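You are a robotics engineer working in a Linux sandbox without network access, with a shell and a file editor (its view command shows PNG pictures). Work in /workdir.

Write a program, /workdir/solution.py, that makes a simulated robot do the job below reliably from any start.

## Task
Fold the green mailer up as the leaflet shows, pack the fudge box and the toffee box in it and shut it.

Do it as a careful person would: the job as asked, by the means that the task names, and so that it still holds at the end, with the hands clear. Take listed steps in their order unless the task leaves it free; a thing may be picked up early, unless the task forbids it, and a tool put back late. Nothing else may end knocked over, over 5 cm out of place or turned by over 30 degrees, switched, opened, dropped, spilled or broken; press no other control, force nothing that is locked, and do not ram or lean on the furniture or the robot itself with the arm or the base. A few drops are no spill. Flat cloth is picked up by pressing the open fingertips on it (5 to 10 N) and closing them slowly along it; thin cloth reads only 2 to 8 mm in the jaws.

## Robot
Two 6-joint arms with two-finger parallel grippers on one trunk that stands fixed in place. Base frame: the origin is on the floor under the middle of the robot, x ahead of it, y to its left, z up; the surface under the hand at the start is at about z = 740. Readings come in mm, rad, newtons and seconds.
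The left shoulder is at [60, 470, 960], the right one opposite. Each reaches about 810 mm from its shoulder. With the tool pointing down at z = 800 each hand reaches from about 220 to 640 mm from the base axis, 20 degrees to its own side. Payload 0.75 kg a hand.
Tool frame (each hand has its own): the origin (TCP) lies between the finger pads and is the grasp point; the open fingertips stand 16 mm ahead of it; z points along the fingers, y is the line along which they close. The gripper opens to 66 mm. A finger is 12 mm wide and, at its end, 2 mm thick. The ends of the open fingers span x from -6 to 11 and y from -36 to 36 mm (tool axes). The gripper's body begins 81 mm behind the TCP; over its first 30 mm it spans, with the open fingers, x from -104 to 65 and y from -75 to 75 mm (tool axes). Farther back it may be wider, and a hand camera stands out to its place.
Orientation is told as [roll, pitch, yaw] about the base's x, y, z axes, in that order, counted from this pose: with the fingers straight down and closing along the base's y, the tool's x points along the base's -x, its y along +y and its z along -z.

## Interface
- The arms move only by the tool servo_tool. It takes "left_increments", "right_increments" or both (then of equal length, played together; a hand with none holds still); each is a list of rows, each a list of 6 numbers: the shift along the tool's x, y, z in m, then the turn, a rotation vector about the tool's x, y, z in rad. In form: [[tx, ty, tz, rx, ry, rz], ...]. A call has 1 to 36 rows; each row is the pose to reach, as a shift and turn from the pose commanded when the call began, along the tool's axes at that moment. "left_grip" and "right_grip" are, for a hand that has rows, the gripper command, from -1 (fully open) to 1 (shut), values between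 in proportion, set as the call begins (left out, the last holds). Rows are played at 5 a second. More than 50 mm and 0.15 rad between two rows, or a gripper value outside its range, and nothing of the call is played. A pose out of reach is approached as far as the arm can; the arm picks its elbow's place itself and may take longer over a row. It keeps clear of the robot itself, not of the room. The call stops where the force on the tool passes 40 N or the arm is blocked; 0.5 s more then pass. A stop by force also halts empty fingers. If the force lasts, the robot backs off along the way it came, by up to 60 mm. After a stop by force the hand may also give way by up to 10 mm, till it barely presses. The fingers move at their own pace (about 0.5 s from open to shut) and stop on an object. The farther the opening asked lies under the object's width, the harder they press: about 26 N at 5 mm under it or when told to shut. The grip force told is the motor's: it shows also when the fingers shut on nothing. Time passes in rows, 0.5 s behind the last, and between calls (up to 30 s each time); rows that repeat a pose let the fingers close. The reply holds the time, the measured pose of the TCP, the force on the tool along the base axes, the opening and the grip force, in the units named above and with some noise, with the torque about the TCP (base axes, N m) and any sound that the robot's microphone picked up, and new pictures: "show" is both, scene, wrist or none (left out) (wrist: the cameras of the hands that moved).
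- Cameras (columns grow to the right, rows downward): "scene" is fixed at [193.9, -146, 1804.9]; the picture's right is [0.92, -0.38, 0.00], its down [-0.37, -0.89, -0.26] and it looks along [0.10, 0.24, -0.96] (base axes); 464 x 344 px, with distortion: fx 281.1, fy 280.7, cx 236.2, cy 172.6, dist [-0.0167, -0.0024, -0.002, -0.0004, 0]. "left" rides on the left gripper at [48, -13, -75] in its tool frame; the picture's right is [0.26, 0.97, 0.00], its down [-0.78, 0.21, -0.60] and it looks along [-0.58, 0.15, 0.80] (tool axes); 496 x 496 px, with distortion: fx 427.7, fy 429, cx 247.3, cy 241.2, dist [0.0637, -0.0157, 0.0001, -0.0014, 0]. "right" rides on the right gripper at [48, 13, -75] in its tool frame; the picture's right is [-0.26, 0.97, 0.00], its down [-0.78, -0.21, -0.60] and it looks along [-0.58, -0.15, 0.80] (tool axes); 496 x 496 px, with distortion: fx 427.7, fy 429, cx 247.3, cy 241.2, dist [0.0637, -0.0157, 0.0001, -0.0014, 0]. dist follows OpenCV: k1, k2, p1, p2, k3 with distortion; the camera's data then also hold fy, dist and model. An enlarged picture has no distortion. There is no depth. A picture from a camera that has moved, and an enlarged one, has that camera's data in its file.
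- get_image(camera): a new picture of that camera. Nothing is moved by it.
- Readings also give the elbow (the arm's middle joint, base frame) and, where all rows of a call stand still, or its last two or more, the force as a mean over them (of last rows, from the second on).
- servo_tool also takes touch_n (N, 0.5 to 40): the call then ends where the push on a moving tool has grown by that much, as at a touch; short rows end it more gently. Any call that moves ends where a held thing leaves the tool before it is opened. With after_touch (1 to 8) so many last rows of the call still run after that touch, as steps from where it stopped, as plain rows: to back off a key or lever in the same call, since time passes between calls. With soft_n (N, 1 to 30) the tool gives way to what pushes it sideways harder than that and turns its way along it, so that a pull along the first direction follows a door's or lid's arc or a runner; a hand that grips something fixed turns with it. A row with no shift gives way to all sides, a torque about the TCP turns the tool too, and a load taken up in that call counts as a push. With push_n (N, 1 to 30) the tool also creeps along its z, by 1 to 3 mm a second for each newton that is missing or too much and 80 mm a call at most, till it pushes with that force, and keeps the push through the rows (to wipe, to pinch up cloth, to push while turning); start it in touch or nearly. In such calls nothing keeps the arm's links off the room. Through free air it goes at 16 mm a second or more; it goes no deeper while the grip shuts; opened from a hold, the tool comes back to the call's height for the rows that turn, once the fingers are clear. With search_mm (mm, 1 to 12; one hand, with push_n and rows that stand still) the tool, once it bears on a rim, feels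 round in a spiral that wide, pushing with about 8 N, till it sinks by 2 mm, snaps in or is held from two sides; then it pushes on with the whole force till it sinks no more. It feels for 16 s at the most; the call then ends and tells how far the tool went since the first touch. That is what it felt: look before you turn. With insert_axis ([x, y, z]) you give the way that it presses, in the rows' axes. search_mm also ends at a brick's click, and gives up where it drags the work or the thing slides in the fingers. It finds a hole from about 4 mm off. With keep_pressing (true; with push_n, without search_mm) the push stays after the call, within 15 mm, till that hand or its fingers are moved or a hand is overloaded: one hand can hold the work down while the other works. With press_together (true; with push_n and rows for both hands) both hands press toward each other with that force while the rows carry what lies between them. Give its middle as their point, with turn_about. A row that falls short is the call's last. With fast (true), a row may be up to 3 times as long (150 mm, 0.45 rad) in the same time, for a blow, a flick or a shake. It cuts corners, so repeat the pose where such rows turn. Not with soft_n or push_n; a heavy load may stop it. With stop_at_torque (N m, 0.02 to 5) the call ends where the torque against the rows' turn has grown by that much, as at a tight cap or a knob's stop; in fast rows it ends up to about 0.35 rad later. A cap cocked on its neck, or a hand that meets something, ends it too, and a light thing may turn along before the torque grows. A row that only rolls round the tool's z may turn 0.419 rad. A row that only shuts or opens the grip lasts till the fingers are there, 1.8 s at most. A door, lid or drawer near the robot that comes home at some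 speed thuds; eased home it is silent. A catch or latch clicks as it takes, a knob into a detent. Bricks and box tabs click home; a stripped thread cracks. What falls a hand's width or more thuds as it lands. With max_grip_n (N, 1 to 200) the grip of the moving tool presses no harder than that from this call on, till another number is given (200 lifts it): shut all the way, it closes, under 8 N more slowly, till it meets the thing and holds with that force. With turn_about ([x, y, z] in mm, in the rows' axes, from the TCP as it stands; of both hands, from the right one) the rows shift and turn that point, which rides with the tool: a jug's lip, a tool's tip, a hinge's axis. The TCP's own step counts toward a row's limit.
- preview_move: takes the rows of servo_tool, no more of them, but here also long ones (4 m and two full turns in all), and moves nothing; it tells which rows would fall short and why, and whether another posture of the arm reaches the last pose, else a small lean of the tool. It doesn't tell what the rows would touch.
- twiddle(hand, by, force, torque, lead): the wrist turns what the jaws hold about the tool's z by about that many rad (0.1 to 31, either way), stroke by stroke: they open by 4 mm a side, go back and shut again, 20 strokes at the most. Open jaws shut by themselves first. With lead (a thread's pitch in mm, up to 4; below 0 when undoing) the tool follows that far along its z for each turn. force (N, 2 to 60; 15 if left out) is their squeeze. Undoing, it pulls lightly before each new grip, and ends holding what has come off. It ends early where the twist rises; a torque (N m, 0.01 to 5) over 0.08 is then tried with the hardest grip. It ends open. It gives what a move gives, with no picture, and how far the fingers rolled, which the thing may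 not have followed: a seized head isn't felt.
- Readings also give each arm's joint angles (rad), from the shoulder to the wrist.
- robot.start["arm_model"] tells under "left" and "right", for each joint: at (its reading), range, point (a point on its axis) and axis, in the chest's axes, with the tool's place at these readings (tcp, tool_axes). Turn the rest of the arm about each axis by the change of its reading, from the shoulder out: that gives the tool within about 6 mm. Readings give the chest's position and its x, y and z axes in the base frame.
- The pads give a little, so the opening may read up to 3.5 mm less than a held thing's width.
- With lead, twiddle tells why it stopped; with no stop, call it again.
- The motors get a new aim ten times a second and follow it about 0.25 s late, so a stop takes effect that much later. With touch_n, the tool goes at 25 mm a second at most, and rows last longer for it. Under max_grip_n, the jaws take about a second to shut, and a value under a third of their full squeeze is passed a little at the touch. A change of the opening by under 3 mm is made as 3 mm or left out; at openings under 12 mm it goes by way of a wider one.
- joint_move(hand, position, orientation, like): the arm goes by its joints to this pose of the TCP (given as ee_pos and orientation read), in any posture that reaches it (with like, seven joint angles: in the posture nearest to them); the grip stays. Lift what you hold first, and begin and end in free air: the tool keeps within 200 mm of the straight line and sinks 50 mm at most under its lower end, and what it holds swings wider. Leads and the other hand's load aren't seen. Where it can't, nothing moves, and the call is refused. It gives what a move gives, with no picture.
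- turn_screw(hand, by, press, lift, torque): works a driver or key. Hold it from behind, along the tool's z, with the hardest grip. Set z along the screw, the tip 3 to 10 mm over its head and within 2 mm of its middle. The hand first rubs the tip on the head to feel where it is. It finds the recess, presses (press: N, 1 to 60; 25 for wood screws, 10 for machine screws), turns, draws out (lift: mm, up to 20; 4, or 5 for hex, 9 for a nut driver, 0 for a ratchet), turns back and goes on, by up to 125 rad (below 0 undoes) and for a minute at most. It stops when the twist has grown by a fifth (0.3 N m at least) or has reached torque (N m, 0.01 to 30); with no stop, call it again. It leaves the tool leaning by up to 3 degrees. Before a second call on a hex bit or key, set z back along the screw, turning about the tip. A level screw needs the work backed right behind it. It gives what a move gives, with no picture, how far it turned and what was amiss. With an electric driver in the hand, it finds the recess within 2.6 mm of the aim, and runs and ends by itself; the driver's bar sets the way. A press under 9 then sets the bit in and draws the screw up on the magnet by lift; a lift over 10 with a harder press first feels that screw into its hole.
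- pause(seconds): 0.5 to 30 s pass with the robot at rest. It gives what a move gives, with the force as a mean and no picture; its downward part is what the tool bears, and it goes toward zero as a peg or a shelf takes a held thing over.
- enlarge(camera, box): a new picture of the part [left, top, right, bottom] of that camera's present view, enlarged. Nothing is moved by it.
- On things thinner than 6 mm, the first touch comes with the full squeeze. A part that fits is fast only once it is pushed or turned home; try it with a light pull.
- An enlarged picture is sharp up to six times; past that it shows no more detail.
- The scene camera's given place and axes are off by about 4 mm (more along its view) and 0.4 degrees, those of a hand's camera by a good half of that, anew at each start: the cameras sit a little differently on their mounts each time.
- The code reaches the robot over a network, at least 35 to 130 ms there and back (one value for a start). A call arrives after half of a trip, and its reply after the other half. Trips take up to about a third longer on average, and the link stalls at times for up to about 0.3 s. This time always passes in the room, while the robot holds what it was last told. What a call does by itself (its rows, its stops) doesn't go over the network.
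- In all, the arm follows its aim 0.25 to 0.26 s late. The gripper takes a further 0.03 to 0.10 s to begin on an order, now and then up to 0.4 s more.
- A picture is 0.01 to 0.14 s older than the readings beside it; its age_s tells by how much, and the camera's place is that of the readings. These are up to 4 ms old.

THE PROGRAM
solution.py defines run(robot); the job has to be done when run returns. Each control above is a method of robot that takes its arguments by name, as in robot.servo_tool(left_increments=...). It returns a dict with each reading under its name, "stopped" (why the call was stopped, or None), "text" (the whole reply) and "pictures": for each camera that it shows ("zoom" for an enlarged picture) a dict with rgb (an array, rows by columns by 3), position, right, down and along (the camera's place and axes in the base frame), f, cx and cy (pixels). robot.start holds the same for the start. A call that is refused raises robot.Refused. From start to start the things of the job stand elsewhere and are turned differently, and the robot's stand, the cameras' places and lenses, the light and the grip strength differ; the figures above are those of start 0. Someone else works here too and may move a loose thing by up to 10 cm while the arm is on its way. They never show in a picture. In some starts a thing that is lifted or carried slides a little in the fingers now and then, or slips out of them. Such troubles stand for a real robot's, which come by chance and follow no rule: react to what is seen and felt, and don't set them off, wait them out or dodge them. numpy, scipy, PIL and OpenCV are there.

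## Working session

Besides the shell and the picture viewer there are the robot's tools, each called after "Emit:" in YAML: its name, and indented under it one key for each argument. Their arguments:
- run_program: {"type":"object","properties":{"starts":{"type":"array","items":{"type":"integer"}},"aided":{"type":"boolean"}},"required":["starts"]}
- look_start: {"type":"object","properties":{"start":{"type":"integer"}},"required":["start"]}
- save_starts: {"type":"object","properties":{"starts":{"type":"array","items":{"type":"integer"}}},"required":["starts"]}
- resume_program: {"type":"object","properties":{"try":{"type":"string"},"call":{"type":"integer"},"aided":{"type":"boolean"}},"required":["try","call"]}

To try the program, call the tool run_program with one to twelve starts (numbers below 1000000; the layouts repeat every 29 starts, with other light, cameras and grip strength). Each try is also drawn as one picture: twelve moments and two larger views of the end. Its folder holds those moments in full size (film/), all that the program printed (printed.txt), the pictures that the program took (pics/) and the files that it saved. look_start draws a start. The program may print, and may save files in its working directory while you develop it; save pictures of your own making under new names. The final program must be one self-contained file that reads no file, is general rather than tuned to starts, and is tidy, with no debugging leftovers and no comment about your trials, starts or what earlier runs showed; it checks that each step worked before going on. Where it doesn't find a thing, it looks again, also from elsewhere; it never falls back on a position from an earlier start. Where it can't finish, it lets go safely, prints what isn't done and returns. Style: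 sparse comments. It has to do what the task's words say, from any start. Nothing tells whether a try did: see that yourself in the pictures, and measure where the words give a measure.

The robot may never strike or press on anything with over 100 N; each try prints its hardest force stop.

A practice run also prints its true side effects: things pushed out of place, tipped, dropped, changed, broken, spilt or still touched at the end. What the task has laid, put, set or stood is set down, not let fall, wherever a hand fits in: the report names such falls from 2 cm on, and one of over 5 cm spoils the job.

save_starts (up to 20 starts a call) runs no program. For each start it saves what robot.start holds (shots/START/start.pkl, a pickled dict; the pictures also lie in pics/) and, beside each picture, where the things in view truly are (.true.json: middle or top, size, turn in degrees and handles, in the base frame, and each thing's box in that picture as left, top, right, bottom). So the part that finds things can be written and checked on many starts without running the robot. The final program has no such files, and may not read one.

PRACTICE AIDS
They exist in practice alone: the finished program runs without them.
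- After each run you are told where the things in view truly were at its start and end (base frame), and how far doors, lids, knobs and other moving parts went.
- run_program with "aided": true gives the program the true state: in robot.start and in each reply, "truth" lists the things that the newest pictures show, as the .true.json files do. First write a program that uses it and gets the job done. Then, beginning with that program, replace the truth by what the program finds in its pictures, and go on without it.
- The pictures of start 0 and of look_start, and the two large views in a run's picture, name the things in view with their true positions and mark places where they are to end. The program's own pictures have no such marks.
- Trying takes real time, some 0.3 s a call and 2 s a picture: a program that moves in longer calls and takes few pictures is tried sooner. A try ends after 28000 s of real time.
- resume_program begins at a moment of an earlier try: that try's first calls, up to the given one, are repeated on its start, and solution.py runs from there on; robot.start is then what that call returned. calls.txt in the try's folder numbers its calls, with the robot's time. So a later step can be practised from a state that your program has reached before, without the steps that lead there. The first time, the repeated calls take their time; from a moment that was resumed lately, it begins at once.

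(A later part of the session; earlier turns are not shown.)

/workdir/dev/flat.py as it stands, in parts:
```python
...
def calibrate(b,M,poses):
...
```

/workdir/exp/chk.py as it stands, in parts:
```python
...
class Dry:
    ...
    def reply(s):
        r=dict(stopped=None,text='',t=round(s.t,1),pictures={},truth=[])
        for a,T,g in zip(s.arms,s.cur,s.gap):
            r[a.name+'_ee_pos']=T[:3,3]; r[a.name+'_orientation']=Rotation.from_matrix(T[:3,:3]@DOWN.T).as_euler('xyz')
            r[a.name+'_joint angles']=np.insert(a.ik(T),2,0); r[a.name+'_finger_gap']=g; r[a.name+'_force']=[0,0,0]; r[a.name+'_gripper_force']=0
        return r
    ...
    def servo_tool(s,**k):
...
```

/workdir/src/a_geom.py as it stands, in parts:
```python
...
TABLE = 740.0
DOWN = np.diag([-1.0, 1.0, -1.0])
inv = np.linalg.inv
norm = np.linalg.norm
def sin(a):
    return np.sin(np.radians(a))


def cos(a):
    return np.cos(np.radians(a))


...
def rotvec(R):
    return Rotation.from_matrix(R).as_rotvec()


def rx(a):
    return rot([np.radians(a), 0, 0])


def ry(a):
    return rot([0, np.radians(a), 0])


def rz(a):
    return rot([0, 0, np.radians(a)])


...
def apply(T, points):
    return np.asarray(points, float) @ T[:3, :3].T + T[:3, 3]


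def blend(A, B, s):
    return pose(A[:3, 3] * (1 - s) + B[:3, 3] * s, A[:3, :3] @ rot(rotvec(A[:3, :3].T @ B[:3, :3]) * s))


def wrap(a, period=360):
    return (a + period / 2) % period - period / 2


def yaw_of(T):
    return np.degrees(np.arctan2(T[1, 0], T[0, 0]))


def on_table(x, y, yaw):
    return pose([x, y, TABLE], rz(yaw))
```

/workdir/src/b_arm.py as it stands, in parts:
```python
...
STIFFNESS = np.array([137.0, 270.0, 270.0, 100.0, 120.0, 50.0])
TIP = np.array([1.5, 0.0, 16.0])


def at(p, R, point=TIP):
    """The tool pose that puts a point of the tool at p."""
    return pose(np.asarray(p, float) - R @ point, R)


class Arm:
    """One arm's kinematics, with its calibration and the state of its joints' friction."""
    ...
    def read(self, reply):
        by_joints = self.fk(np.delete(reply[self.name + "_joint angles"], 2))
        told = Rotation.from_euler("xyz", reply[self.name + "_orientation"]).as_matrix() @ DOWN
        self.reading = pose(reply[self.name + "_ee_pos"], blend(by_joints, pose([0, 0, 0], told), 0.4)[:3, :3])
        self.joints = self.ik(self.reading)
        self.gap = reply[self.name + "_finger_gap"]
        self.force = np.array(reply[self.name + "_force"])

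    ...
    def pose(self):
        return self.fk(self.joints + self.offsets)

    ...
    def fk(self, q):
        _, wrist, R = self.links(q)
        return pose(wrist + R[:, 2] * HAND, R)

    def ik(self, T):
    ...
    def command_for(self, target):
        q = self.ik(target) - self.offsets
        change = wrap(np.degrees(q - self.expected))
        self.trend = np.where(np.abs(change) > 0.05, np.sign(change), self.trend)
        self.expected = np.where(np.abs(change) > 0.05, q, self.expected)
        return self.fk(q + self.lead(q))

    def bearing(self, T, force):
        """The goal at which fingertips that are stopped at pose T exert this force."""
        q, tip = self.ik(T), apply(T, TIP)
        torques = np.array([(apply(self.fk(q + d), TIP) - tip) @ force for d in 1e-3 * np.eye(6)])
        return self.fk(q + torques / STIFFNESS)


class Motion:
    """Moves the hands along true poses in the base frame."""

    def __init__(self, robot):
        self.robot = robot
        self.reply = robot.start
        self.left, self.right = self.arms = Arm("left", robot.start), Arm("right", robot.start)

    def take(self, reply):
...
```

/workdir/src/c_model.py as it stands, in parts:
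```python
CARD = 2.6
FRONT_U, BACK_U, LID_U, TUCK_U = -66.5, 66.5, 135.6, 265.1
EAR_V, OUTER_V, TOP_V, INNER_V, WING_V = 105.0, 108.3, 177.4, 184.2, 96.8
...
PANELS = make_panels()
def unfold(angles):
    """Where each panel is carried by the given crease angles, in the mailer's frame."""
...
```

```bash
cd /workdir; mkdir -p old; cp -r src old/src_v1; cp -r exp old/exp_v1
python3 - <<'E'
s=open('src/b_arm.py').read()
i=s.index('class Motion:')
s=s[:i]+'''class Setback(Exception):
    """Something did not go as planned."""


class Motion:
    """Moves the hands along true poses in the base frame."""

    def __init__(self, robot):
        self.robot = robot
        self.reply = robot.start
        self.clicks = 0
        self.left, self.right = self.arms = Arm("left", robot.start), Arm("right", robot.start)

    def other(self, arm):
        return self.right if arm is self.left else self.left

    def take(self, reply):
        self.reply = reply
        self.clicks += sum(line.count("click") for line in reply["text"].splitlines() if "heard" in line)
        for arm in self.arms:
            arm.read(reply)
        return reply

    def wait(self, seconds):
        self.take(self.robot.pause(seconds=seconds))

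    def move(self, paths, step=30, turn=7, rest=0, gap=None, **options):
        """Plays {arm: list of poses} at so many mm and degrees a row, with the fingers set to gap."""
        def parts(starts, ends, mm, degrees):
            return int(np.ceil(max(max(norm(ends[a][:3, 3] - starts[a][:3, 3]) / mm,
                                       np.degrees(norm(rotvec(starts[a][:3, :3].T @ ends[a][:3, :3]))) / degrees, 0.5)
                                   for a in paths) - 1e-6))

        for arm in paths:
            arm.expected = arm.joints
            if gap is not None:
                arm.grip = 1 - 2 * min(gap, OPEN) / OPEN
        goals, commands, rows = {a: a.goal for a in paths}, {a: a.command for a in paths}, []
        for i in range(max(map(len, paths.values()))):
            ends = {a: p[min(i, len(p) - 1)] for a, p in paths.items()}
            swing = max(np.abs(wrap(np.degrees(a.ik(ends[a]) - a.ik(goals[a])))).max() for a in paths)
            n = max(parts(goals, ends, step, turn), int(np.ceil(swing / 10)))
            for j in range(n):
                new = {a: a.command_for(blend(goals[a], ends[a], (j + 1) / n)) for a in paths}
                m = parts(commands, new, 49, 8.5)
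                rows += [{a: blend(commands[a], new[a], (k + 1) / m) for a in paths} for k in range(m)]
                commands = new
            goals = ends
        rows += [commands] * rest
        for first in range(0, len(rows), 36):
            chunk, arguments = rows[first:first + 36], dict(options)
            for arm in paths:
                steps = [inv(arm.command) @ row[arm] for row in chunk]
                arguments[arm.name + "_increments"] = [[*(T[:3, 3] / 1000), *rotvec(T[:3, :3])] for T in steps]
                arguments[arm.name + "_grip"] = arm.grip
            stopped = self.take(self.robot.servo_tool(**arguments))["stopped"]
            if stopped:
                for arm in self.arms:
                    arm.command, arm.goal = arm.reading, arm.pose
                raise Setback(stopped)
            for arm in paths:
                arm.command, arm.goal = chunk[-1][arm], goals[arm]

    def travel(self, paths, **options):
        """Like move, but evenly in the joints, so that no wrist is wound past its limit."""
        dense = {}
        for arm, path in paths.items():
            q, dense[arm] = arm.ik(arm.goal), []
            for end in map(arm.ik, path):
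                n = int(np.max(np.abs(end - q) / [0.07, 0.07, 0.07, 0.13, 0.13, 0.13])) + 1
                dense[arm] += [arm.fk(q + (end - q) * (i + 1) / n) for i in range(n)]
                q = end
        self.move(dense, step=45, turn=8, **options)

    def settle(self, arm):
        """Brings a hand that stands in free air onto its goal."""
        for _ in range(2):
            if norm(apply(arm.pose, TIP) - apply(arm.goal, TIP)) > 2:
                self.move({arm: [arm.goal]}, rest=1)

    def fingers(self, arm, gap, **options):
        self.move({arm: [arm.goal]}, gap=gap, rest=3, **options)
'''
s=s.replace('TIP = np.array([1.5, 0.0, 16.0])','TIP = np.array([1.5, 0.0, 16.0])\nOPEN = 66.0')
open('src/b_arm.py','w').write(s)
E
cat > src/e_hands.py <<'E'


MIRROR = np.diag([1.0, -1.0, 1.0, 1.0])
ASIDE = np.array([360.0, 250.0, TABLE + 145])
FLAT_PLACE, WORK_PLACE = on_table(288, 0, 0), on_table(402, 0, 0)
SIDEWAYS = rx(-90) @ DOWN


def hand(yaw, tilt=0, toward=90):
    """A hand that is turned by yaw and whose wrist leans by tilt toward a bearing."""
    return rz(toward) @ ry(tilt) @ rz(yaw - toward) @ DOWN


def finger(gap, which=1):
    return TIP + [0, which * gap / 2, 0]


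def behind(T, mm):
    return T @ pose([0, 0, -mm])


def above(T, mm):
    return pose([0, 0, mm]) @ T


def between(x, xs, keys):
    return [np.interp(x, xs, column) for column in zip(*keys)]


def mirror(arm, T):
    return T if arm.side > 0 else MIRROR @ T @ MIRROR


def crease(name, side="left"):
    name = name.replace("_", " ")
    return name if name in PANELS else f"{side} {name}"


def panel(name, **angles):
    return unfold({crease(k): a for k, a in angles.items()})[crease(name)]


def sprung_back(folded, held):
    """About where a crease comes to rest after it was folded so far."""
    return max(0, (0.64 if held else 0.55) * (folded - 10))


class Flap:
    """A flap that a fingertip takes up by its cut edge."""

    def __init__(self, creases, edge, outward):
        self.creases, self.edge, self.outward = creases, np.array([*edge, 0.0]), np.array([*outward, 0.0])
        self.bearing = np.degrees(np.arctan2(outward[1], outward[0]))

    def frame(self, a):
        return panel(self.creases[-1], **{name: a / len(self.creases) for name in self.creases})

    def touch(self, a, below=0, off=0, up=0):
        F, tilt = self.frame(a), np.interp(a, [70, 160], [8, 22])
        radial = F[:3, :3] @ self.outward
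        p = apply(F, self.edge) + radial * off - below * (radial if a > 90 else np.array([0, 0, 1]))
        p[2] = max(p[2], -0.5) + up
        return at(p, hand(self.bearing - 90, tilt, self.bearing), finger(OPEN))

    def force(self, a, inward, along):
        R = self.frame(a)[:3, :3]
        return R[:, 2] * along - R @ self.outward * inward


class Hands(Sight):
    """Moves in the mailer's frame. Poses are those of the left hand; the right one takes their mirror image."""

    def __init__(self, robot):
        super().__init__(robot)
        self.holding = {}

    def own(self, arm, T):
        return self.frame @ mirror(arm, T)

    def angle(self, arm, name):
        return self.angles[crease(name, arm.name)]

    def check(self, arm, **expected):
        self.look({crease(name, arm.name): a for name, a in expected.items()})

    def go(self, arm, *poses, **options):
        self.move({arm: [self.own(arm, T) for T in poses]}, **options)

    def swing(self, arm, *poses, **options):
        self.travel({arm: [self.own(arm, T) for T in poses]}, **options)

    def reach(self, arm, *poses, **options):
        """Goes to the poses by way of the arm's own side, where there is room to turn."""
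        poses = [self.own(arm, T) for T in poses]
        out = ASIDE * [1, arm.side, 1]
        self.travel({arm: [at(out, arm.goal[:3, :3]), at(out, poses[0][:3, :3])] + poses}, **options)

    def pushing(self, arm, T, force):
        force = self.frame[:3, :3] @ (np.array(force) * [1, arm.side, 1])
        return mirror(arm, inv(self.frame) @ arm.bearing(self.own(arm, T), force))

    def pinch(self, arm, what):
        self.fingers(arm, 0)
        if arm.gap < 0.8:
            raise Setback(f"missed the {what}")

    def make_sure_unmoved(self):
        before = self.frame
        self.look()
        if norm(self.frame[:3, 3] - before[:3, 3]) > 12 or abs(yaw_of(inv(before) @ self.frame)) > 6:
            raise Setback("the mailer was moved")

    def press_down(self, spots, force):
        """Sets shut fingertips on {arm: pose} and leans on them."""
        self.move({a: [self.own(a, above(T, 20)), self.own(a, above(T, 6))] for a, T in spots.items()}, gap=0)
        self.move({a: [self.own(a, above(T, -1.5))] for a, T in spots.items()}, step=4, rest=1)
        self.move({a: [a.bearing(a.pose, [0, 0, -force])] for a in spots}, rest=1)
        self.holding.update(spots)

    def hold(self, arm, spot, force=16):
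        """Holds the mailer down with this hand, unless it does so there already."""
        if self.holding.get(arm) is spot:
            return
        over = above(spot, 100 - spot[2, 3])
        if arm in self.holding:
            self.lift_off(arm)
            self.swing(arm, over)
        else:
            self.reach(arm, over, gap=0)
        self.make_sure_unmoved()
        self.press_down({arm: spot}, force)

    def lift_off(self, arm):
        if self.holding.pop(arm, None) is not None:
            self.move({arm: [arm.pose, above(arm.pose, 12)]}, step=10)
            self.move({arm: [above(arm.goal, TABLE + 125 - arm.goal[2, 3])]})

    def stand_aside(self, *arms):
        for arm in arms:
            self.lift_off(arm)
        view = at(ASIDE, hand(-95, 15))
        self.travel({a: [at(ASIDE * [1, a.side, 1], a.goal[:3, :3]), mirror(a, view)] for a in arms})

    def let_go(self):
        """Frees both hands from wherever they are."""
        holding, self.holding = self.holding, {}
        for arm in sorted(self.arms, key=lambda a: a in holding):
            for back in (15, 45):
                try:
                    self.move({arm: [arm.pose]}, gap=0 if arm in holding else arm.gap + 14, rest=2, max_grip_n=200)
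                    self.move({arm: [behind(arm.pose, back)]}, step=10)
                except Setback:
                    continue
            self.move({arm: [above(arm.goal, max(0, TABLE + 150 - arm.goal[2, 3]))]}, step=20)
        self.stand_aside(*self.arms)

    def pry(self, arm, flap, upto, inward, along, below=0, start=0, wait=0):
        """Folds a flap over to an angle, pressing on its edge so that friction carries it."""
        def push(a):
            pressure = np.interp(a, [0, 110, 150], [inward, min(inward, 4), 0])
            drive = along * min(1, (a - start) / 12) * (1 + max(0, a - 60) / 90)
            return self.pushing(arm, flap.touch(a, below), flap.force(a, pressure, drive))

        self.go(arm, flap.touch(start, below, 14, 20), flap.touch(start, below, 9, 7), gap=OPEN)
        self.go(arm, flap.touch(start, below, 6), flap.touch(start, below, -0.5), step=3)
        if not below:
            self.go(arm, push(0), step=4)
        stages = (3, 7, 12, 18, 24, 31, 38, 46, 54, 62, *range(70, 170, 10))
        self.go(arm, *[push(a) for a in stages if start + below < a < upto - 3], push(upto), step=7)
        if wait:
            self.wait(wait)
        rest = sprung_back(upto, wait)
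        way_back = [flap.touch(a, below) for a in np.arange(upto - 12, 70, -15)] if upto > 100 else []
        last = 68 if way_back else upto
        self.go(arm, *way_back, pose(flap.outward * 12) @ flap.touch(last, below),
                pose(flap.outward * 10) @ flap.touch(min(last, rest), 0, 15, 25), step=15)
E
cat > src/f_fold.py <<'E'


ON_LID = at([205, 60, CARD], hand(-30, 20, 110))
ON_BASE = at([-5, 46, CARD], hand(90, 6, 140))
BESIDE_WING = at([-10, 30, CARD], hand(90, 6, 140))
BESIDE_EARS = at([0, 47, CARD], hand(-185, 14, 123))
NEAR_FRONT = at([-14, 48, CARD], hand(-166, 28, 68))
NEAR_BACK = at([38, 76, CARD], hand(-147, 22, 116))


class Folding(Hands):
    def slide_to(self, place):
        """Slides the mailer, while its side flaps lie flat, to where both arms can work on it."""
        for _ in range(5):
            off = inv(place) @ self.frame
            if abs(off[0, 3]) < 9 and abs(off[1, 3]) < 12 and abs(yaw_of(off)) < 4:
                return
            if norm(off[:2, 3]) > 45:
                yaw = yaw_of(self.frame)
                arm = self.left if off[1, 3] > 0 else self.right
                spots = {arm: at([40, 60, CARD], hand(-90 - yaw * arm.side, 12, 90 - yaw * arm.side))}
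                way = [on_table(place[0, 3], self.frame[1, 3], yaw), on_table(*place[:2, 3], yaw)]
            else:
                spots = {a: at([52, 160, CARD], hand(-90 - yaw_of(off) * a.side, 12, 30)) for a in self.arms}
                way = [place]
            self.stand_aside(*self.arms)
            self.travel({a: [self.own(a, above(T, 80))] for a, T in spots.items()}, gap=0)
            self.make_sure_unmoved()
            self.press_down(spots, 11)
            self.drag(way, 11)
            self.stand_aside(*spots)
            self.look()
        raise Setback("the mailer does not slide into place")

    def drag(self, way, force):
        start, paths = self.frame, {arm: [] for arm in self.holding}
        for end in way:
            n = int(max(norm(end[:3, 3] - self.frame[:3, 3]) / 20, abs(yaw_of(inv(self.frame) @ end)) / 5)) + 1
            last = self.frame
            for frame in [blend(last, end, (i + 1) / n) for i in range(n)]:
                for arm, spot in self.holding.items():
                    tip = apply(mirror(arm, spot), TIP)
                    ahead = apply(end, tip) - apply(frame, tip)
                    T = at(apply(frame, tip), (start @ mirror(arm, spot))[:3, :3])
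                    paths[arm].append(arm.bearing(T, 0.4 * force * ahead / max(norm(ahead), 5) - [0, 0, force]))
            self.frame = end
        self.move(paths, step=20, rest=1)

    def back_wall(self):
        """Takes up a wing of the lid and, holding that, turns the lid and the back wall over."""
        arm, holder = self.left, self.right
        wing = Flap(["wing"], (212, 156.4), (0, 1))

        def grasp(wall, e):
            return panel("wing", back=wall, wing=e) @ at([215, WING_V + 30, CARD / 2], rz(-18) @ SIDEWAYS @ rz(180))

        if self.angles["back"] < 12:
            self.slide_to(FLAT_PLACE)
            if self.angle(arm, "wing") < 20:
                self.hold(holder, ON_LID, 18)
                self.reach(arm, wing.touch(0, 0, 25, 50), gap=OPEN)
                self.pry(arm, wing, 24, 8, 2)
                self.check(arm, wing=5)
                self.pry(arm, wing, 70, 4, 2, below=8)
                self.check(arm, wing=32)
                if self.angle(arm, "wing") < 20:
                    raise Setback("the wing stays flat")
        spot = [-50, 75, CARD]
        first, last = at(spot, hand(-70, 15, 20)), at(spot, hand(-70, 36, 178))
        self.hold(holder, first if self.frame[0, 3] < 350 else last, 12)
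        wall, e = self.angles["back"], max(self.angle(arm, "wing"), 40 - self.angles["back"])
        self.swing(arm, at([212, 210, 100 + wall], hand(90, 20)), behind(grasp(wall, e), 55), gap=40)
        self.settle(arm)
        self.go(arm, grasp(wall, e))
        self.pinch(arm, "wing")
        self.go(arm, *[grasp(a, e * max(0, 1 - (a - wall) / 50)) for a in np.linspace(wall, 65, 12)], step=20)
        self.look({"back": 62, "left wing": 0})
        start, paths = self.frame, {arm: [], holder: []}
        for s in np.linspace(0, 1, 9)[1:]:
            self.frame = blend(start, pose([10, 0, 0]) @ WORK_PLACE, s)
            paths[arm].append(self.own(arm, grasp(65, 0)))
            paths[holder].append(self.own(holder, self.pushing(
                holder, blend(self.holding[holder], last, s), [5 * (s < 1), 0, -10])))
        self.move(paths, step=20)
        self.look()
        self.go(arm, *[grasp(a, 0) for a in range(73, 123, 7)], step=20)
        del self.holding[holder]
        self.move({holder: [holder.pose, behind(holder.pose, 15)]})
        self.go(holder, at([-90, 130, 40], last[:3, :3]), at([-90, 230, 70], hand(-60, 20, 150)))
        over = [grasp(a, np.interp(a, [125, 155], [0, -14])) for a in np.linspace(85, 156, 10)]
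        self.go(arm, *over[5:], step=20)
        self.wait(14)
        self.go(arm, *over[::-1], step=20)
        self.fingers(arm, 43)
        self.go(arm, behind(over[0], 60))
        self.look({"back": 85, "lid": 2, "left wing": 5, "left back ear": -4, "right back ear": -4})
        if self.angles["back"] < 76:
            raise Setback("the back wall does not stand")

    def front_wall(self):
        arm, holder = self.left, self.right
        wall = Flap(["front"], (-135.3, 28), (-1, 0))
        self.reach(arm, at([-120, 120, 110], hand(90, 10, 180)), wall.touch(0, 0, 15, 90), gap=OPEN)
        if self.angles["front"] < 25:
            self.hold(holder, NEAR_FRONT)
            self.pry(arm, wall, 31, 10, 4)
            self.check(arm, front=9)
            self.pry(arm, wall, 90, 6, 4, below=8)
            self.check(arm, front=43)
            if self.angles["front"] < 25:
                raise Setback("the front wall stays flat")
        self.hold(holder, NEAR_BACK)
        for upto in (142, 147):
            self.pry(arm, wall, upto, 4, 4, below=8, start=self.angles["front"] - 4, wait=14)
            self.look({"front": 86, "left front ear": -4, "right front ear": -4})
            if self.angles["front"] > 82:
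                break
        self.go(arm, at([-120, 120, 110], hand(90, 10, 180)))
        if self.angles["front"] < 76:
            raise Setback("the front wall does not stand")

    def back_ear(self, arm):
        self.lift_off(arm)
        self.stand_aside(arm)
        self.hold(self.other(arm), BESIDE_EARS)
        wall = self.angles["back"]
        leans = [(-103, 58, 73), (-114, 54, 76), (-102, 51, 83), (-55, 24, 132), (-62, 25, 160)]

        def push(a, r=53, up=0):
            p = apply(panel("back ear", back=wall, back_ear=a), [BACK_U + 25, EAR_V + r, -5])
            return at(p + [0, 0, up], hand(*between(a, [0, 35, 65, 100, 147], leans)))

        start = min(self.angle(arm, "back ear"), 0) - 22
        self.swing(arm, push(start, 120, 70), gap=0)
        self.go(arm, push(start, 85, 15), push(start))
        self.go(arm, *[push(a) for a in np.linspace(start + 12, 146, 14)], step=12)
        self.wait(10)
        self.go(arm, *[push(a) for a in (131, 119, 107, 95)], at([0, 135, 45], hand(-70, 28, 120)),
                at([-10, 180, 120], hand(-70, 20, 120)), step=20)
        self.check(arm, back_ear=86, back=wall - 5)
        if self.angle(arm, "back ear") < 70:
            raise Setback("a back ear is not folded")

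    def front_ear(self, arm):
        self.hold(self.other(arm), BESIDE_EARS)
        wall, start = self.angles["front"], self.angle(arm, "front ear")

        def grasp(a):
            return panel("front ear", front=wall, front_ear=a) @ at(
                [FRONT_U - 43, EAR_V + 45, CARD / 2], np.array([[0, 0, 1], [-1, 0, 0], [0, -1, 0]]) @ ry(-6))

        self.swing(arm, behind(grasp(start), 70), gap=36)
        self.go(arm, grasp(start))
        self.pinch(arm, "front ear")
        self.go(arm, *[grasp(a) for a in np.linspace(start, 148, 13)[1:]], step=12)
        self.wait(10)
        self.go(arm, grasp(130), grasp(110), grasp(90))
        self.fingers(arm, 20)
        self.go(arm, behind(grasp(90), 70))
        self.check(arm, front_ear=86)
        if self.angle(arm, "front ear") < 70:
            raise Setback("a front ear is not folded")

    def lid_back(self):
        """Bends the lid backward, out of the hands' way, while the back wall is held upright by an ear."""
        arm, holder = self.left, self.right
        self.hold(arm, BESIDE_EARS)
        wall, ear = self.angles["back"], self.angle(holder, "back ear")

        def grasp(a):
            p = apply(panel("back ear", back=a, back_ear=ear), [BACK_U + 44, EAR_V + 40, CARD / 2])
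            return at(p, hand(-180, 16 + a - wall, 180))

        def push(a, off=0):
            return at(apply(panel("lid", back=90, lid=a), [LID_U + 95, 75, CARD + off]), hand(0, 45, 150))

        self.reach(holder, behind(grasp(wall), 60), gap=33)
        self.go(holder, grasp(wall))
        self.pinch(holder, "back ear")
        self.go(holder, grasp((wall + 93) / 2), grasp(93), self.pushing(holder, grasp(93), [-2, 0, -12]), step=5)
        self.lift_off(arm)
        self.reach(arm, at([-20, 120, 150], hand(0, 20, 150)), push(0, 25), gap=0)
        self.go(arm, *[push(a) for a in (0, -15, -30, -45, -58)], step=12)
        self.go(arm, push(-35), push(0), at([-20, 120, 150], hand(0, 20, 150)))
        self.go(holder, grasp(93), grasp(88), step=5)
        self.fingers(holder, 20)
        self.go(holder, behind(grasp(88), 60))
        self.look({"back": 86, "lid": -23})
        if self.angles["lid"] > -15:
            raise Setback("the lid does not lean back")

    def curl_side(self, arm):
        """Breaks in the creases of a side flap, so that it stands curled toward the box."""
        edge = Flap(["top", "inner"], (-10, 250.5), (0, 1))

        def scoop(v, z, gap=OPEN):
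            return at([-12, v, z], hand(0, 50) @ ry(-5), finger(gap))

        def under(a, r, gap=OPEN):
            return scoop(TOP_V + r * cos(a) + 1.3 * sin(a), 1.3 + r * sin(a) - 1.3 * cos(a), gap)

        def grasp(outer, curl):
            return panel("inner", outer=outer, top=curl - 15, inner=15) @ at(
                [-12, INNER_V + 46, CARD / 2], SIDEWAYS @ ry(-5))

        self.reach(arm, edge.touch(0, 0, 15, 80), gap=OPEN)
        if self.angle(arm, "top") + self.angle(arm, "inner") < 7:
            self.pry(arm, edge, 42, 8, 3)
            self.check(arm, top=6, inner=6)
            if self.angle(arm, "top") + self.angle(arm, "inner") < 5:
                raise Setback("a side flap stays flat")
        self.go(arm, scoop(278, 35), scoop(262, 12))
        self.go(arm, scoop(256, 3.5), scoop(241, 3.5), step=4)
        self.go(arm, under(8, 64), under(20, 65), under(32, 63), under(38, 52), step=7)
        self.go(arm, under(38, 52, 33), gap=33, step=8)
        self.go(arm, grasp(10, 28), gap=0, step=8, rest=2)
        if arm.gap < 0.8:
            raise Setback("missed the side flap")
        for outer, curl, force in ((12, 45, 8), (14, 62, 8), (16, 82, 6), (18, 108, 3)):
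            self.go(arm, self.pushing(arm, grasp(outer, curl), [0, -force * cos(outer), -force * sin(outer)]),
                    step=8, turn=5)
        self.go(arm, grasp(30, 95), grasp(45, 82), grasp(58, 70), step=12)
        self.go(arm, grasp(45, 68), grasp(30, 66), step=15)
        self.fingers(arm, 33)
        self.go(arm, behind(grasp(30, 66), 54))
        self.check(arm, outer=27, top=45, inner=15)

    def side_wall(self, arm):
        """Rolls a side flap over the ears and presses its tabs into the slots."""
        def astride(v, z, tilt, gap=OPEN, which=-1):
            return at([-28, v, z], hand(0, tilt) @ ry(-12), finger(gap, which))

        def outside(z, gap, tilt=0, v=109.8):
            return astride(v, z, tilt, gap, 1)

        self.lift_off(arm)
        self.stand_aside(arm)
        self.hold(self.other(arm), ON_BASE)
        if self.angle(arm, "outer") < 15 or self.angle(arm, "top") < 25:
            self.curl_side(arm)
        self.swing(arm, astride(215, 130, 45), astride(205, 88, 52), gap=OPEN)
        self.go(arm, astride(150, 92, 50), astride(117, 92, 45), astride(104, 81, 40), astride(101, 70, 35),
                step=10, turn=4)
        self.wait(10)
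        self.go(arm, astride(80, 73, 28), astride(60, 72, 20), astride(47, 69, 13), outside(55, OPEN, v=111.8),
                step=10, turn=4)
        self.clicks = 0
        for gap, z, then in ((66, 46, 57), (57, 35, 47), (47, 26, 37), (37, 19, 30), (30, 13, 24)):
            self.go(arm, outside(z, then), gap=gap, step=5)
        self.go(arm, outside(11, 14), gap=0, rest=3)
        for _ in range(3):
            if arm.gap > 10:
                self.go(arm, outside(11, arm.gap, 10), outside(11, 9, 10), outside(11, 9), turn=4, rest=1)
        self.go(arm, astride(105, 14, 0, 0), astride(105, 85, 0, 0), gap=30)
        self.go(arm, astride(102.5, 80, 0, 0), gap=0, rest=1)
        top = astride(102.5, 72, 0, 0)
        self.go(arm, top, step=4)
        self.go(arm, self.pushing(arm, top, [0, 0, -12]), step=5, rest=2)
        self.go(arm, top, astride(125, 110, 0, 0))
        self.check(arm, outer=90, top=85, inner=95)
        if self.angle(arm, "outer") < 82:
            raise Setback("a side wall is not locked")

    def tuck(self):
        arm = self.left
        self.lift_off(arm)
        self.stand_aside(arm)
        self.hold(self.right, ON_BASE)
        wall, lid, start = (self.angles[name] for name in ("back", "lid", "tuck"))

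        def grasp(a):
            return panel("tuck", back=wall, lid=lid, tuck=a) @ at(
                [TUCK_U + 35, 72, CARD / 2], rz(-30) @ SIDEWAYS @ rz(180))

        self.swing(arm, at([20, 230, 190], hand(100, 40)), behind(grasp(start), 70), gap=43)
        self.go(arm, grasp(start), step=15)
        self.pinch(arm, "tuck flap")
        self.go(arm, *[grasp(a) for a in np.linspace(start, 132, 13)[1:]], step=15)
        self.wait(10)
        self.go(arm, *[grasp(a) for a in (118, 105, 91, 78)], step=15)
        self.fingers(arm, 33)
        self.go(arm, behind(grasp(78), 70))
        self.check(arm, tuck=77, lid=lid)
        if self.angles["tuck"] < 60:
            raise Setback("the tuck flap is not bent")

    def wing(self, arm):
        """Pushes a wing over with one finger and squeezes it against the lid with both."""
        if arm is self.right:
            self.lift_off(arm)
            self.stand_aside(arm)
        self.hold(self.other(arm), BESIDE_WING)
        wall, lid, R = self.angles["back"], self.angles["lid"], rz(-25) @ SIDEWAYS
        F = panel("lid", back=wall, lid=lid)

        def touch(a, r=48, give=0):
            p = [LID_U + 54, WING_V + r * cos(a) + 1.3 * sin(a), 1.3 + r * sin(a) - 1.3 * cos(a)]
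            return panel("lid", back=wall, lid=lid + give) @ at(p, R, finger(OPEN, -1))

        def push(a):
            force = F[:3, :3] @ [0, -sin(a), cos(a)] * np.interp(a, [-10, 15], [0, 5])
            return self.pushing(arm, touch(a, give=np.interp(a, [-10, 20, 60, 90, 120], [0, 10, 10, 5, 0])), force)

        self.swing(arm, touch(-15, 120), gap=OPEN)
        self.go(arm, touch(-20, 75), touch(-20), step=15)
        self.go(arm, *[push(a) for a in np.linspace(-10, 125, 16)], step=10)
        for gap in (40, 21):
            self.go(arm, F @ at([LID_U + 54, WING_V - 40, -1], R, finger(gap)), gap=gap, step=8, rest=1)
        self.wait(10)
        self.go(arm, touch(130), gap=OPEN, step=8)
        self.go(arm, touch(110), touch(90), touch(70), touch(50, 70), touch(20, 120), step=15)
        self.check(arm, wing=88, lid=lid)
        if self.angle(arm, "wing") < 75:
            raise Setback("a wing is not bent")
E
cat > src/g_pack.py <<'E'


ON_SIDE_WALL = at([5, 103.5, 71], hand(0, 40))
PARKING_X, PARKING_Y, CLEAR_Y = 385.0, 450.0, 385.0


class Packing(Folding):
    def pick(self, name, off_centre=0):
        """Takes a sweets box by its long sides. Returns the arm."""
        box = self.find_box(name)
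        for _ in range(4):
            arm = self.left if box[1, 3] > self.frame[1, 3] else self.right
            grasps = [box @ at([0, 0, 7], hand(yaw), TIP - [off_centre, 0, 0]) for yaw in (0, 180)]
            grasp = min(grasps, key=lambda T: abs(arm.ik(T)[5]))
            self.travel({arm: [above(grasp, 130), above(grasp, 50)]}, gap=OPEN)
            seen, box = box, self.find_box(name, arm)
            if norm(box[:3, 3] - seen[:3, 3]) < 12 and abs(wrap(yaw_of(inv(seen) @ box), 180)) < 10:
                break
            self.move({arm: [above(grasp, 130)]})
        else:
            raise Setback(f"the {name} box keeps moving")
        box = box @ pose([0, 0, 0], rz(180 * round(yaw_of(inv(box) @ seen) / 180)))
        grasp = box @ inv(seen) @ grasp
        self.move({arm: [above(grasp, 28)]})
        self.settle(arm)
        self.move({arm: [grasp]}, step=10)
        self.move({arm: [grasp]}, gap=0, rest=5, max_grip_n=12)
        self.still_held(arm, name)
        return arm

    def still_held(self, arm, name):
        if abs(arm.gap + 1 - BOXES[name][1]) > 4:
            raise Setback(f"the {name} box is not in the fingers")

    def park(self, name):
        """Sets a sweets box aside if it lies where the mailer is to be folded."""
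        box = self.find_box(name)
        length, width, _ = BOXES[name]
        if abs(box[1, 3]) - np.abs(box[1, :2]) @ [length / 2, width / 2] > CLEAR_Y:
            return
        arm = self.pick(name)
        held = arm.goal
        place = at([PARKING_X, arm.side * max(PARKING_Y, abs(box[1, 3])), TABLE + 6], hand(0))
        self.move({arm: [above(held, 12)]}, step=6)
        self.move({arm: [blend(above(held, 12), above(place, 12), s) for s in (0.5, 1)]}, step=20)
        self.move({arm: [place]}, step=6)
        self.fingers(arm, OPEN, max_grip_n=200)
        self.move({arm: [above(place, 120)]})

    def bring(self, name, off_centre=0):
        self.stand_aside(*self.arms)
        arm = self.pick(name, off_centre)
        self.move({arm: [above(arm.goal, 15)]}, step=8)
        self.swing(arm, at([-30, 230, 25], hand(-90)))
        self.still_held(arm, name)
        self.make_sure_unmoved()
        self.go(arm, at([-40, 210, 100], hand(-90)))
        return arm

    def pack_back(self, name):
        """Leans the first box, so that the hand stays clear of the lid, and sets it by the back wall."""
        def edge(u, z):
            return at([u, 32, z], hand(-90, 18, 180), TIP + [0, -BOXES[name][1] / 2, 7])

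        arm = self.bring(name)
        self.go(arm, edge(-40, 95), edge(-20, 85), edge(0, 50), edge(10, 22), step=20)
        self.go(arm, edge(12, 1.5), step=6, rest=1)
        self.still_held(arm, name)
        self.go(arm, edge(10, 2.5), gap=BOXES[name][1] + 9, rest=2, max_grip_n=200)
        self.go(arm, edge(0, 30), step=10)
        self.go(arm, edge(-20, 90), edge(-45, 110))
        self.make_sure_packed(name, arm)

    def pack_front(self, name):
        def middle(u, z):
            return at([u, 33, z], hand(-90, 3, 0))

        arm = self.bring(name, 8)
        self.go(arm, middle(-40, 100), middle(-30, 90), middle(-24, 45), step=20)
        self.go(arm, middle(-21, 28), middle(-16, 9), step=5, rest=1)
        self.still_held(arm, name)
        self.go(arm, middle(-14, 9), gap=BOXES[name][1] + 7, rest=2, max_grip_n=200)
        self.go(arm, middle(-16, 36), step=10)
        self.go(arm, middle(-40, 115))
        self.make_sure_packed(name, arm)

    def make_sure_packed(self, name, arm):
        self.look()
        self.find_box(name, arm)

    def lower_lid(self, arm):
        """Pushes the lid forward until its wings are in the box."""
        def push(a, force=1):
            r, turn, lean = between(a, [-21, 0, 15, 35, 62], [
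                (14, -50, 30), (28, -46, 36), (32, -38, 42), (34, -20, 44), (34, 7, 44)])
            T = at(apply(panel("lid", back=90.5, lid=a), [TUCK_U - r, 58, 0]),
                   ry(-turn) @ rx(lean - 90) @ rz(-90) @ DOWN, finger(OPEN))
            normal, down = np.interp(a, [-21, 0], [1, 3.5]), np.interp(a, [-21, 0, 40], [0, 2, 0])
            return self.pushing(arm, T, force * np.array([-normal * cos(a), 0, -normal * sin(a) - down]))

        start = self.angles["lid"]
        self.reach(arm, behind(push(start, 0), 90), gap=OPEN)
        self.go(arm, push(start, 0) @ pose([0, 4, -15]))
        self.go(arm, push(start, 0) @ pose([0, 4, 0]), step=5)
        self.go(arm, *[push(a) for a in np.linspace(start, 62, 15)[1:]], step=8, turn=5)
        self.go(arm, *[push(a, 0) for a in (55, 45, 35, 28)], step=10, turn=5)
        self.go(arm, behind(push(28, 0), 90))
        self.look({"lid": 35, "tuck": self.angles["tuck"]})

    def tuck_in(self, arm):
        """With one finger on the lid and one on the tuck flap, steers the flap behind the front wall."""
        on_tuck, on_lid = 38, 48

        def span(tuck):
            return np.sqrt(on_tuck**2 + on_lid**2 + 2 * on_tuck * on_lid * cos(tuck))

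        def press(lid, turn, gap):
            return at(apply(panel("lid", back=90.5, lid=lid), [TUCK_U - on_lid, 50, 0]),
                      ry(-turn) @ rx(-48) @ rz(90) @ DOWN, finger(gap, -1))

        def astride(lid, tuck):
            return press(lid, lid - 90 + np.degrees(np.arcsin(on_tuck * sin(tuck) / span(tuck))), span(tuck))

        def push(lid, tuck):
            bend, close = 5 * min(1, (tuck - tuck_0) / 30), 5 * min(1, (lid - lid_0) / 12)
            a = lid + tuck - 90
            return self.pushing(arm, astride(lid, tuck),
                                [bend * sin(a) - close * cos(lid), 0, -bend * cos(a) - close * sin(lid)])

        lid_0, tuck_0 = self.angles["lid"], min(self.angles["tuck"], 90)
        self.reach(arm, behind(astride(lid_0, tuck_0), 80), gap=OPEN)
        self.go(arm, behind(astride(lid_0, tuck_0), 15))
        self.go(arm, astride(lid_0, tuck_0), step=5)
        stages = np.array([(lid_0, tuck_0), (min(lid_0 + 6, 50), 98), (54, 116), (62, 118), (69, 118)])
        for a, b in zip(stages, stages[1:]):
            self.go(arm, *[push(*(a + (b - a) * s / 3)) for s in (1, 2, 3)], gap=span(b[1]), step=6, turn=4)
        self.go(arm, self.pushing(arm, press(70, 8, span(118)), [-2, 0, -6]), step=6, turn=5)
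        for lid, turn in ((73, 3), (81, 0), (90, 0), (92, 0)):
            self.go(arm, self.pushing(arm, press(lid, turn, OPEN), [0, 0, -9]), gap=OPEN, step=6, turn=5)
        self.go(arm, press(90, 0, OPEN), above(press(90, 0, OPEN), 90), step=8)
        self.look({"lid": 90, "tuck": 90})

    def shut(self):
        arm = self.left
        self.hold(self.right, ON_SIDE_WALL, 13)
        if self.angles["lid"] < 25:
            self.lower_lid(arm)
        self.tuck_in(arm)
        if self.angles["lid"] < 84:
            raise Setback("the lid is not shut")
        self.stand_aside(*self.arms)

    def prepare(self):
        self.calibrate()
        for name in BOXES:
            self.park(name)
        self.stand_aside(*self.arms)
        self.look()
        self.slide_to(FLAT_PLACE)
        self.calibrate()

    def steps(self):
        left, right = self.arms
        return [
            ("laying out the work", self.prepare),
            ("the back wall", self.back_wall),
            ("the front wall", self.front_wall),
            ("the left back ear", lambda: self.back_ear(left)),
            ("the left front ear", lambda: self.front_ear(left)),
            ("the right back ear", lambda: self.back_ear(right)),
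            ("the right front ear", lambda: self.front_ear(right)),
            ("leaning the lid back", self.lid_back),
            ("the right side wall", lambda: self.side_wall(right)),
            ("the left side wall", lambda: self.side_wall(left)),
            ("the tuck flap", self.tuck),
            ("the left wing", lambda: self.wing(left)),
            ("the right wing", lambda: self.wing(right)),
            ("packing the toffee box", lambda: self.pack_back("toffee")),
            ("packing the fudge box", lambda: self.pack_front("fudge")),
            ("shutting the lid", self.shut),
        ]
E
cat >> src/c_model.py <<'E'


BOXES = {"toffee": (105.0, 48.0, 20.0), "fudge": (120.0, 52.0, 22.0)}
E
python3 - <<'E'
import glob,json,cv2
f=sorted(glob.glob('/workdir/runs/*/pics/*zoom*.png'))[:2]
for x in f: print(x,cv2.imread(x).shape,open(x[:-3]+'json').read()[:500])
E
grep -h "click" runs/051*/log.txt | head -3; grep -h ">>" runs/054*/log.txt | cut -c1-200| head -5; ls runs/054_start16
```

```text
/workdir/runs/003_start8/pics/001_zoom.png (348, 464, 3) {"position": [-49.3, 80.8, 2102.3], "right": [0.0475, -0.9989, 0.0], "down": [-0.9223, -0.0438, -0.3839], "along": [0.3835, 0.0182, -0.9234], "f": 1279.9, "cx": 200.3, "cy": 480.1, "age_s": 0.049}
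/workdir/runs/003_start8/pics/002_zoom.png (348, 464, 3) {"position": [-49.3, 80.8, 2102.3], "right": [0.0475, -0.9989, 0.0], "down": [-0.9223, -0.0438, -0.3839], "along": [0.3835, 0.0182, -0.9234], "f": 2665.9, "cx": 377.8, "cy": 941.5, "age_s": 0.046}
#363 >> heard: click, click
#446 >> stopped in row 4 (right hand): the held thing left the tool; the commanded pose is now the measured one
calls.txt
film
film.png
log.txt
pics
printed.txt
solution.py
states.pkl
```

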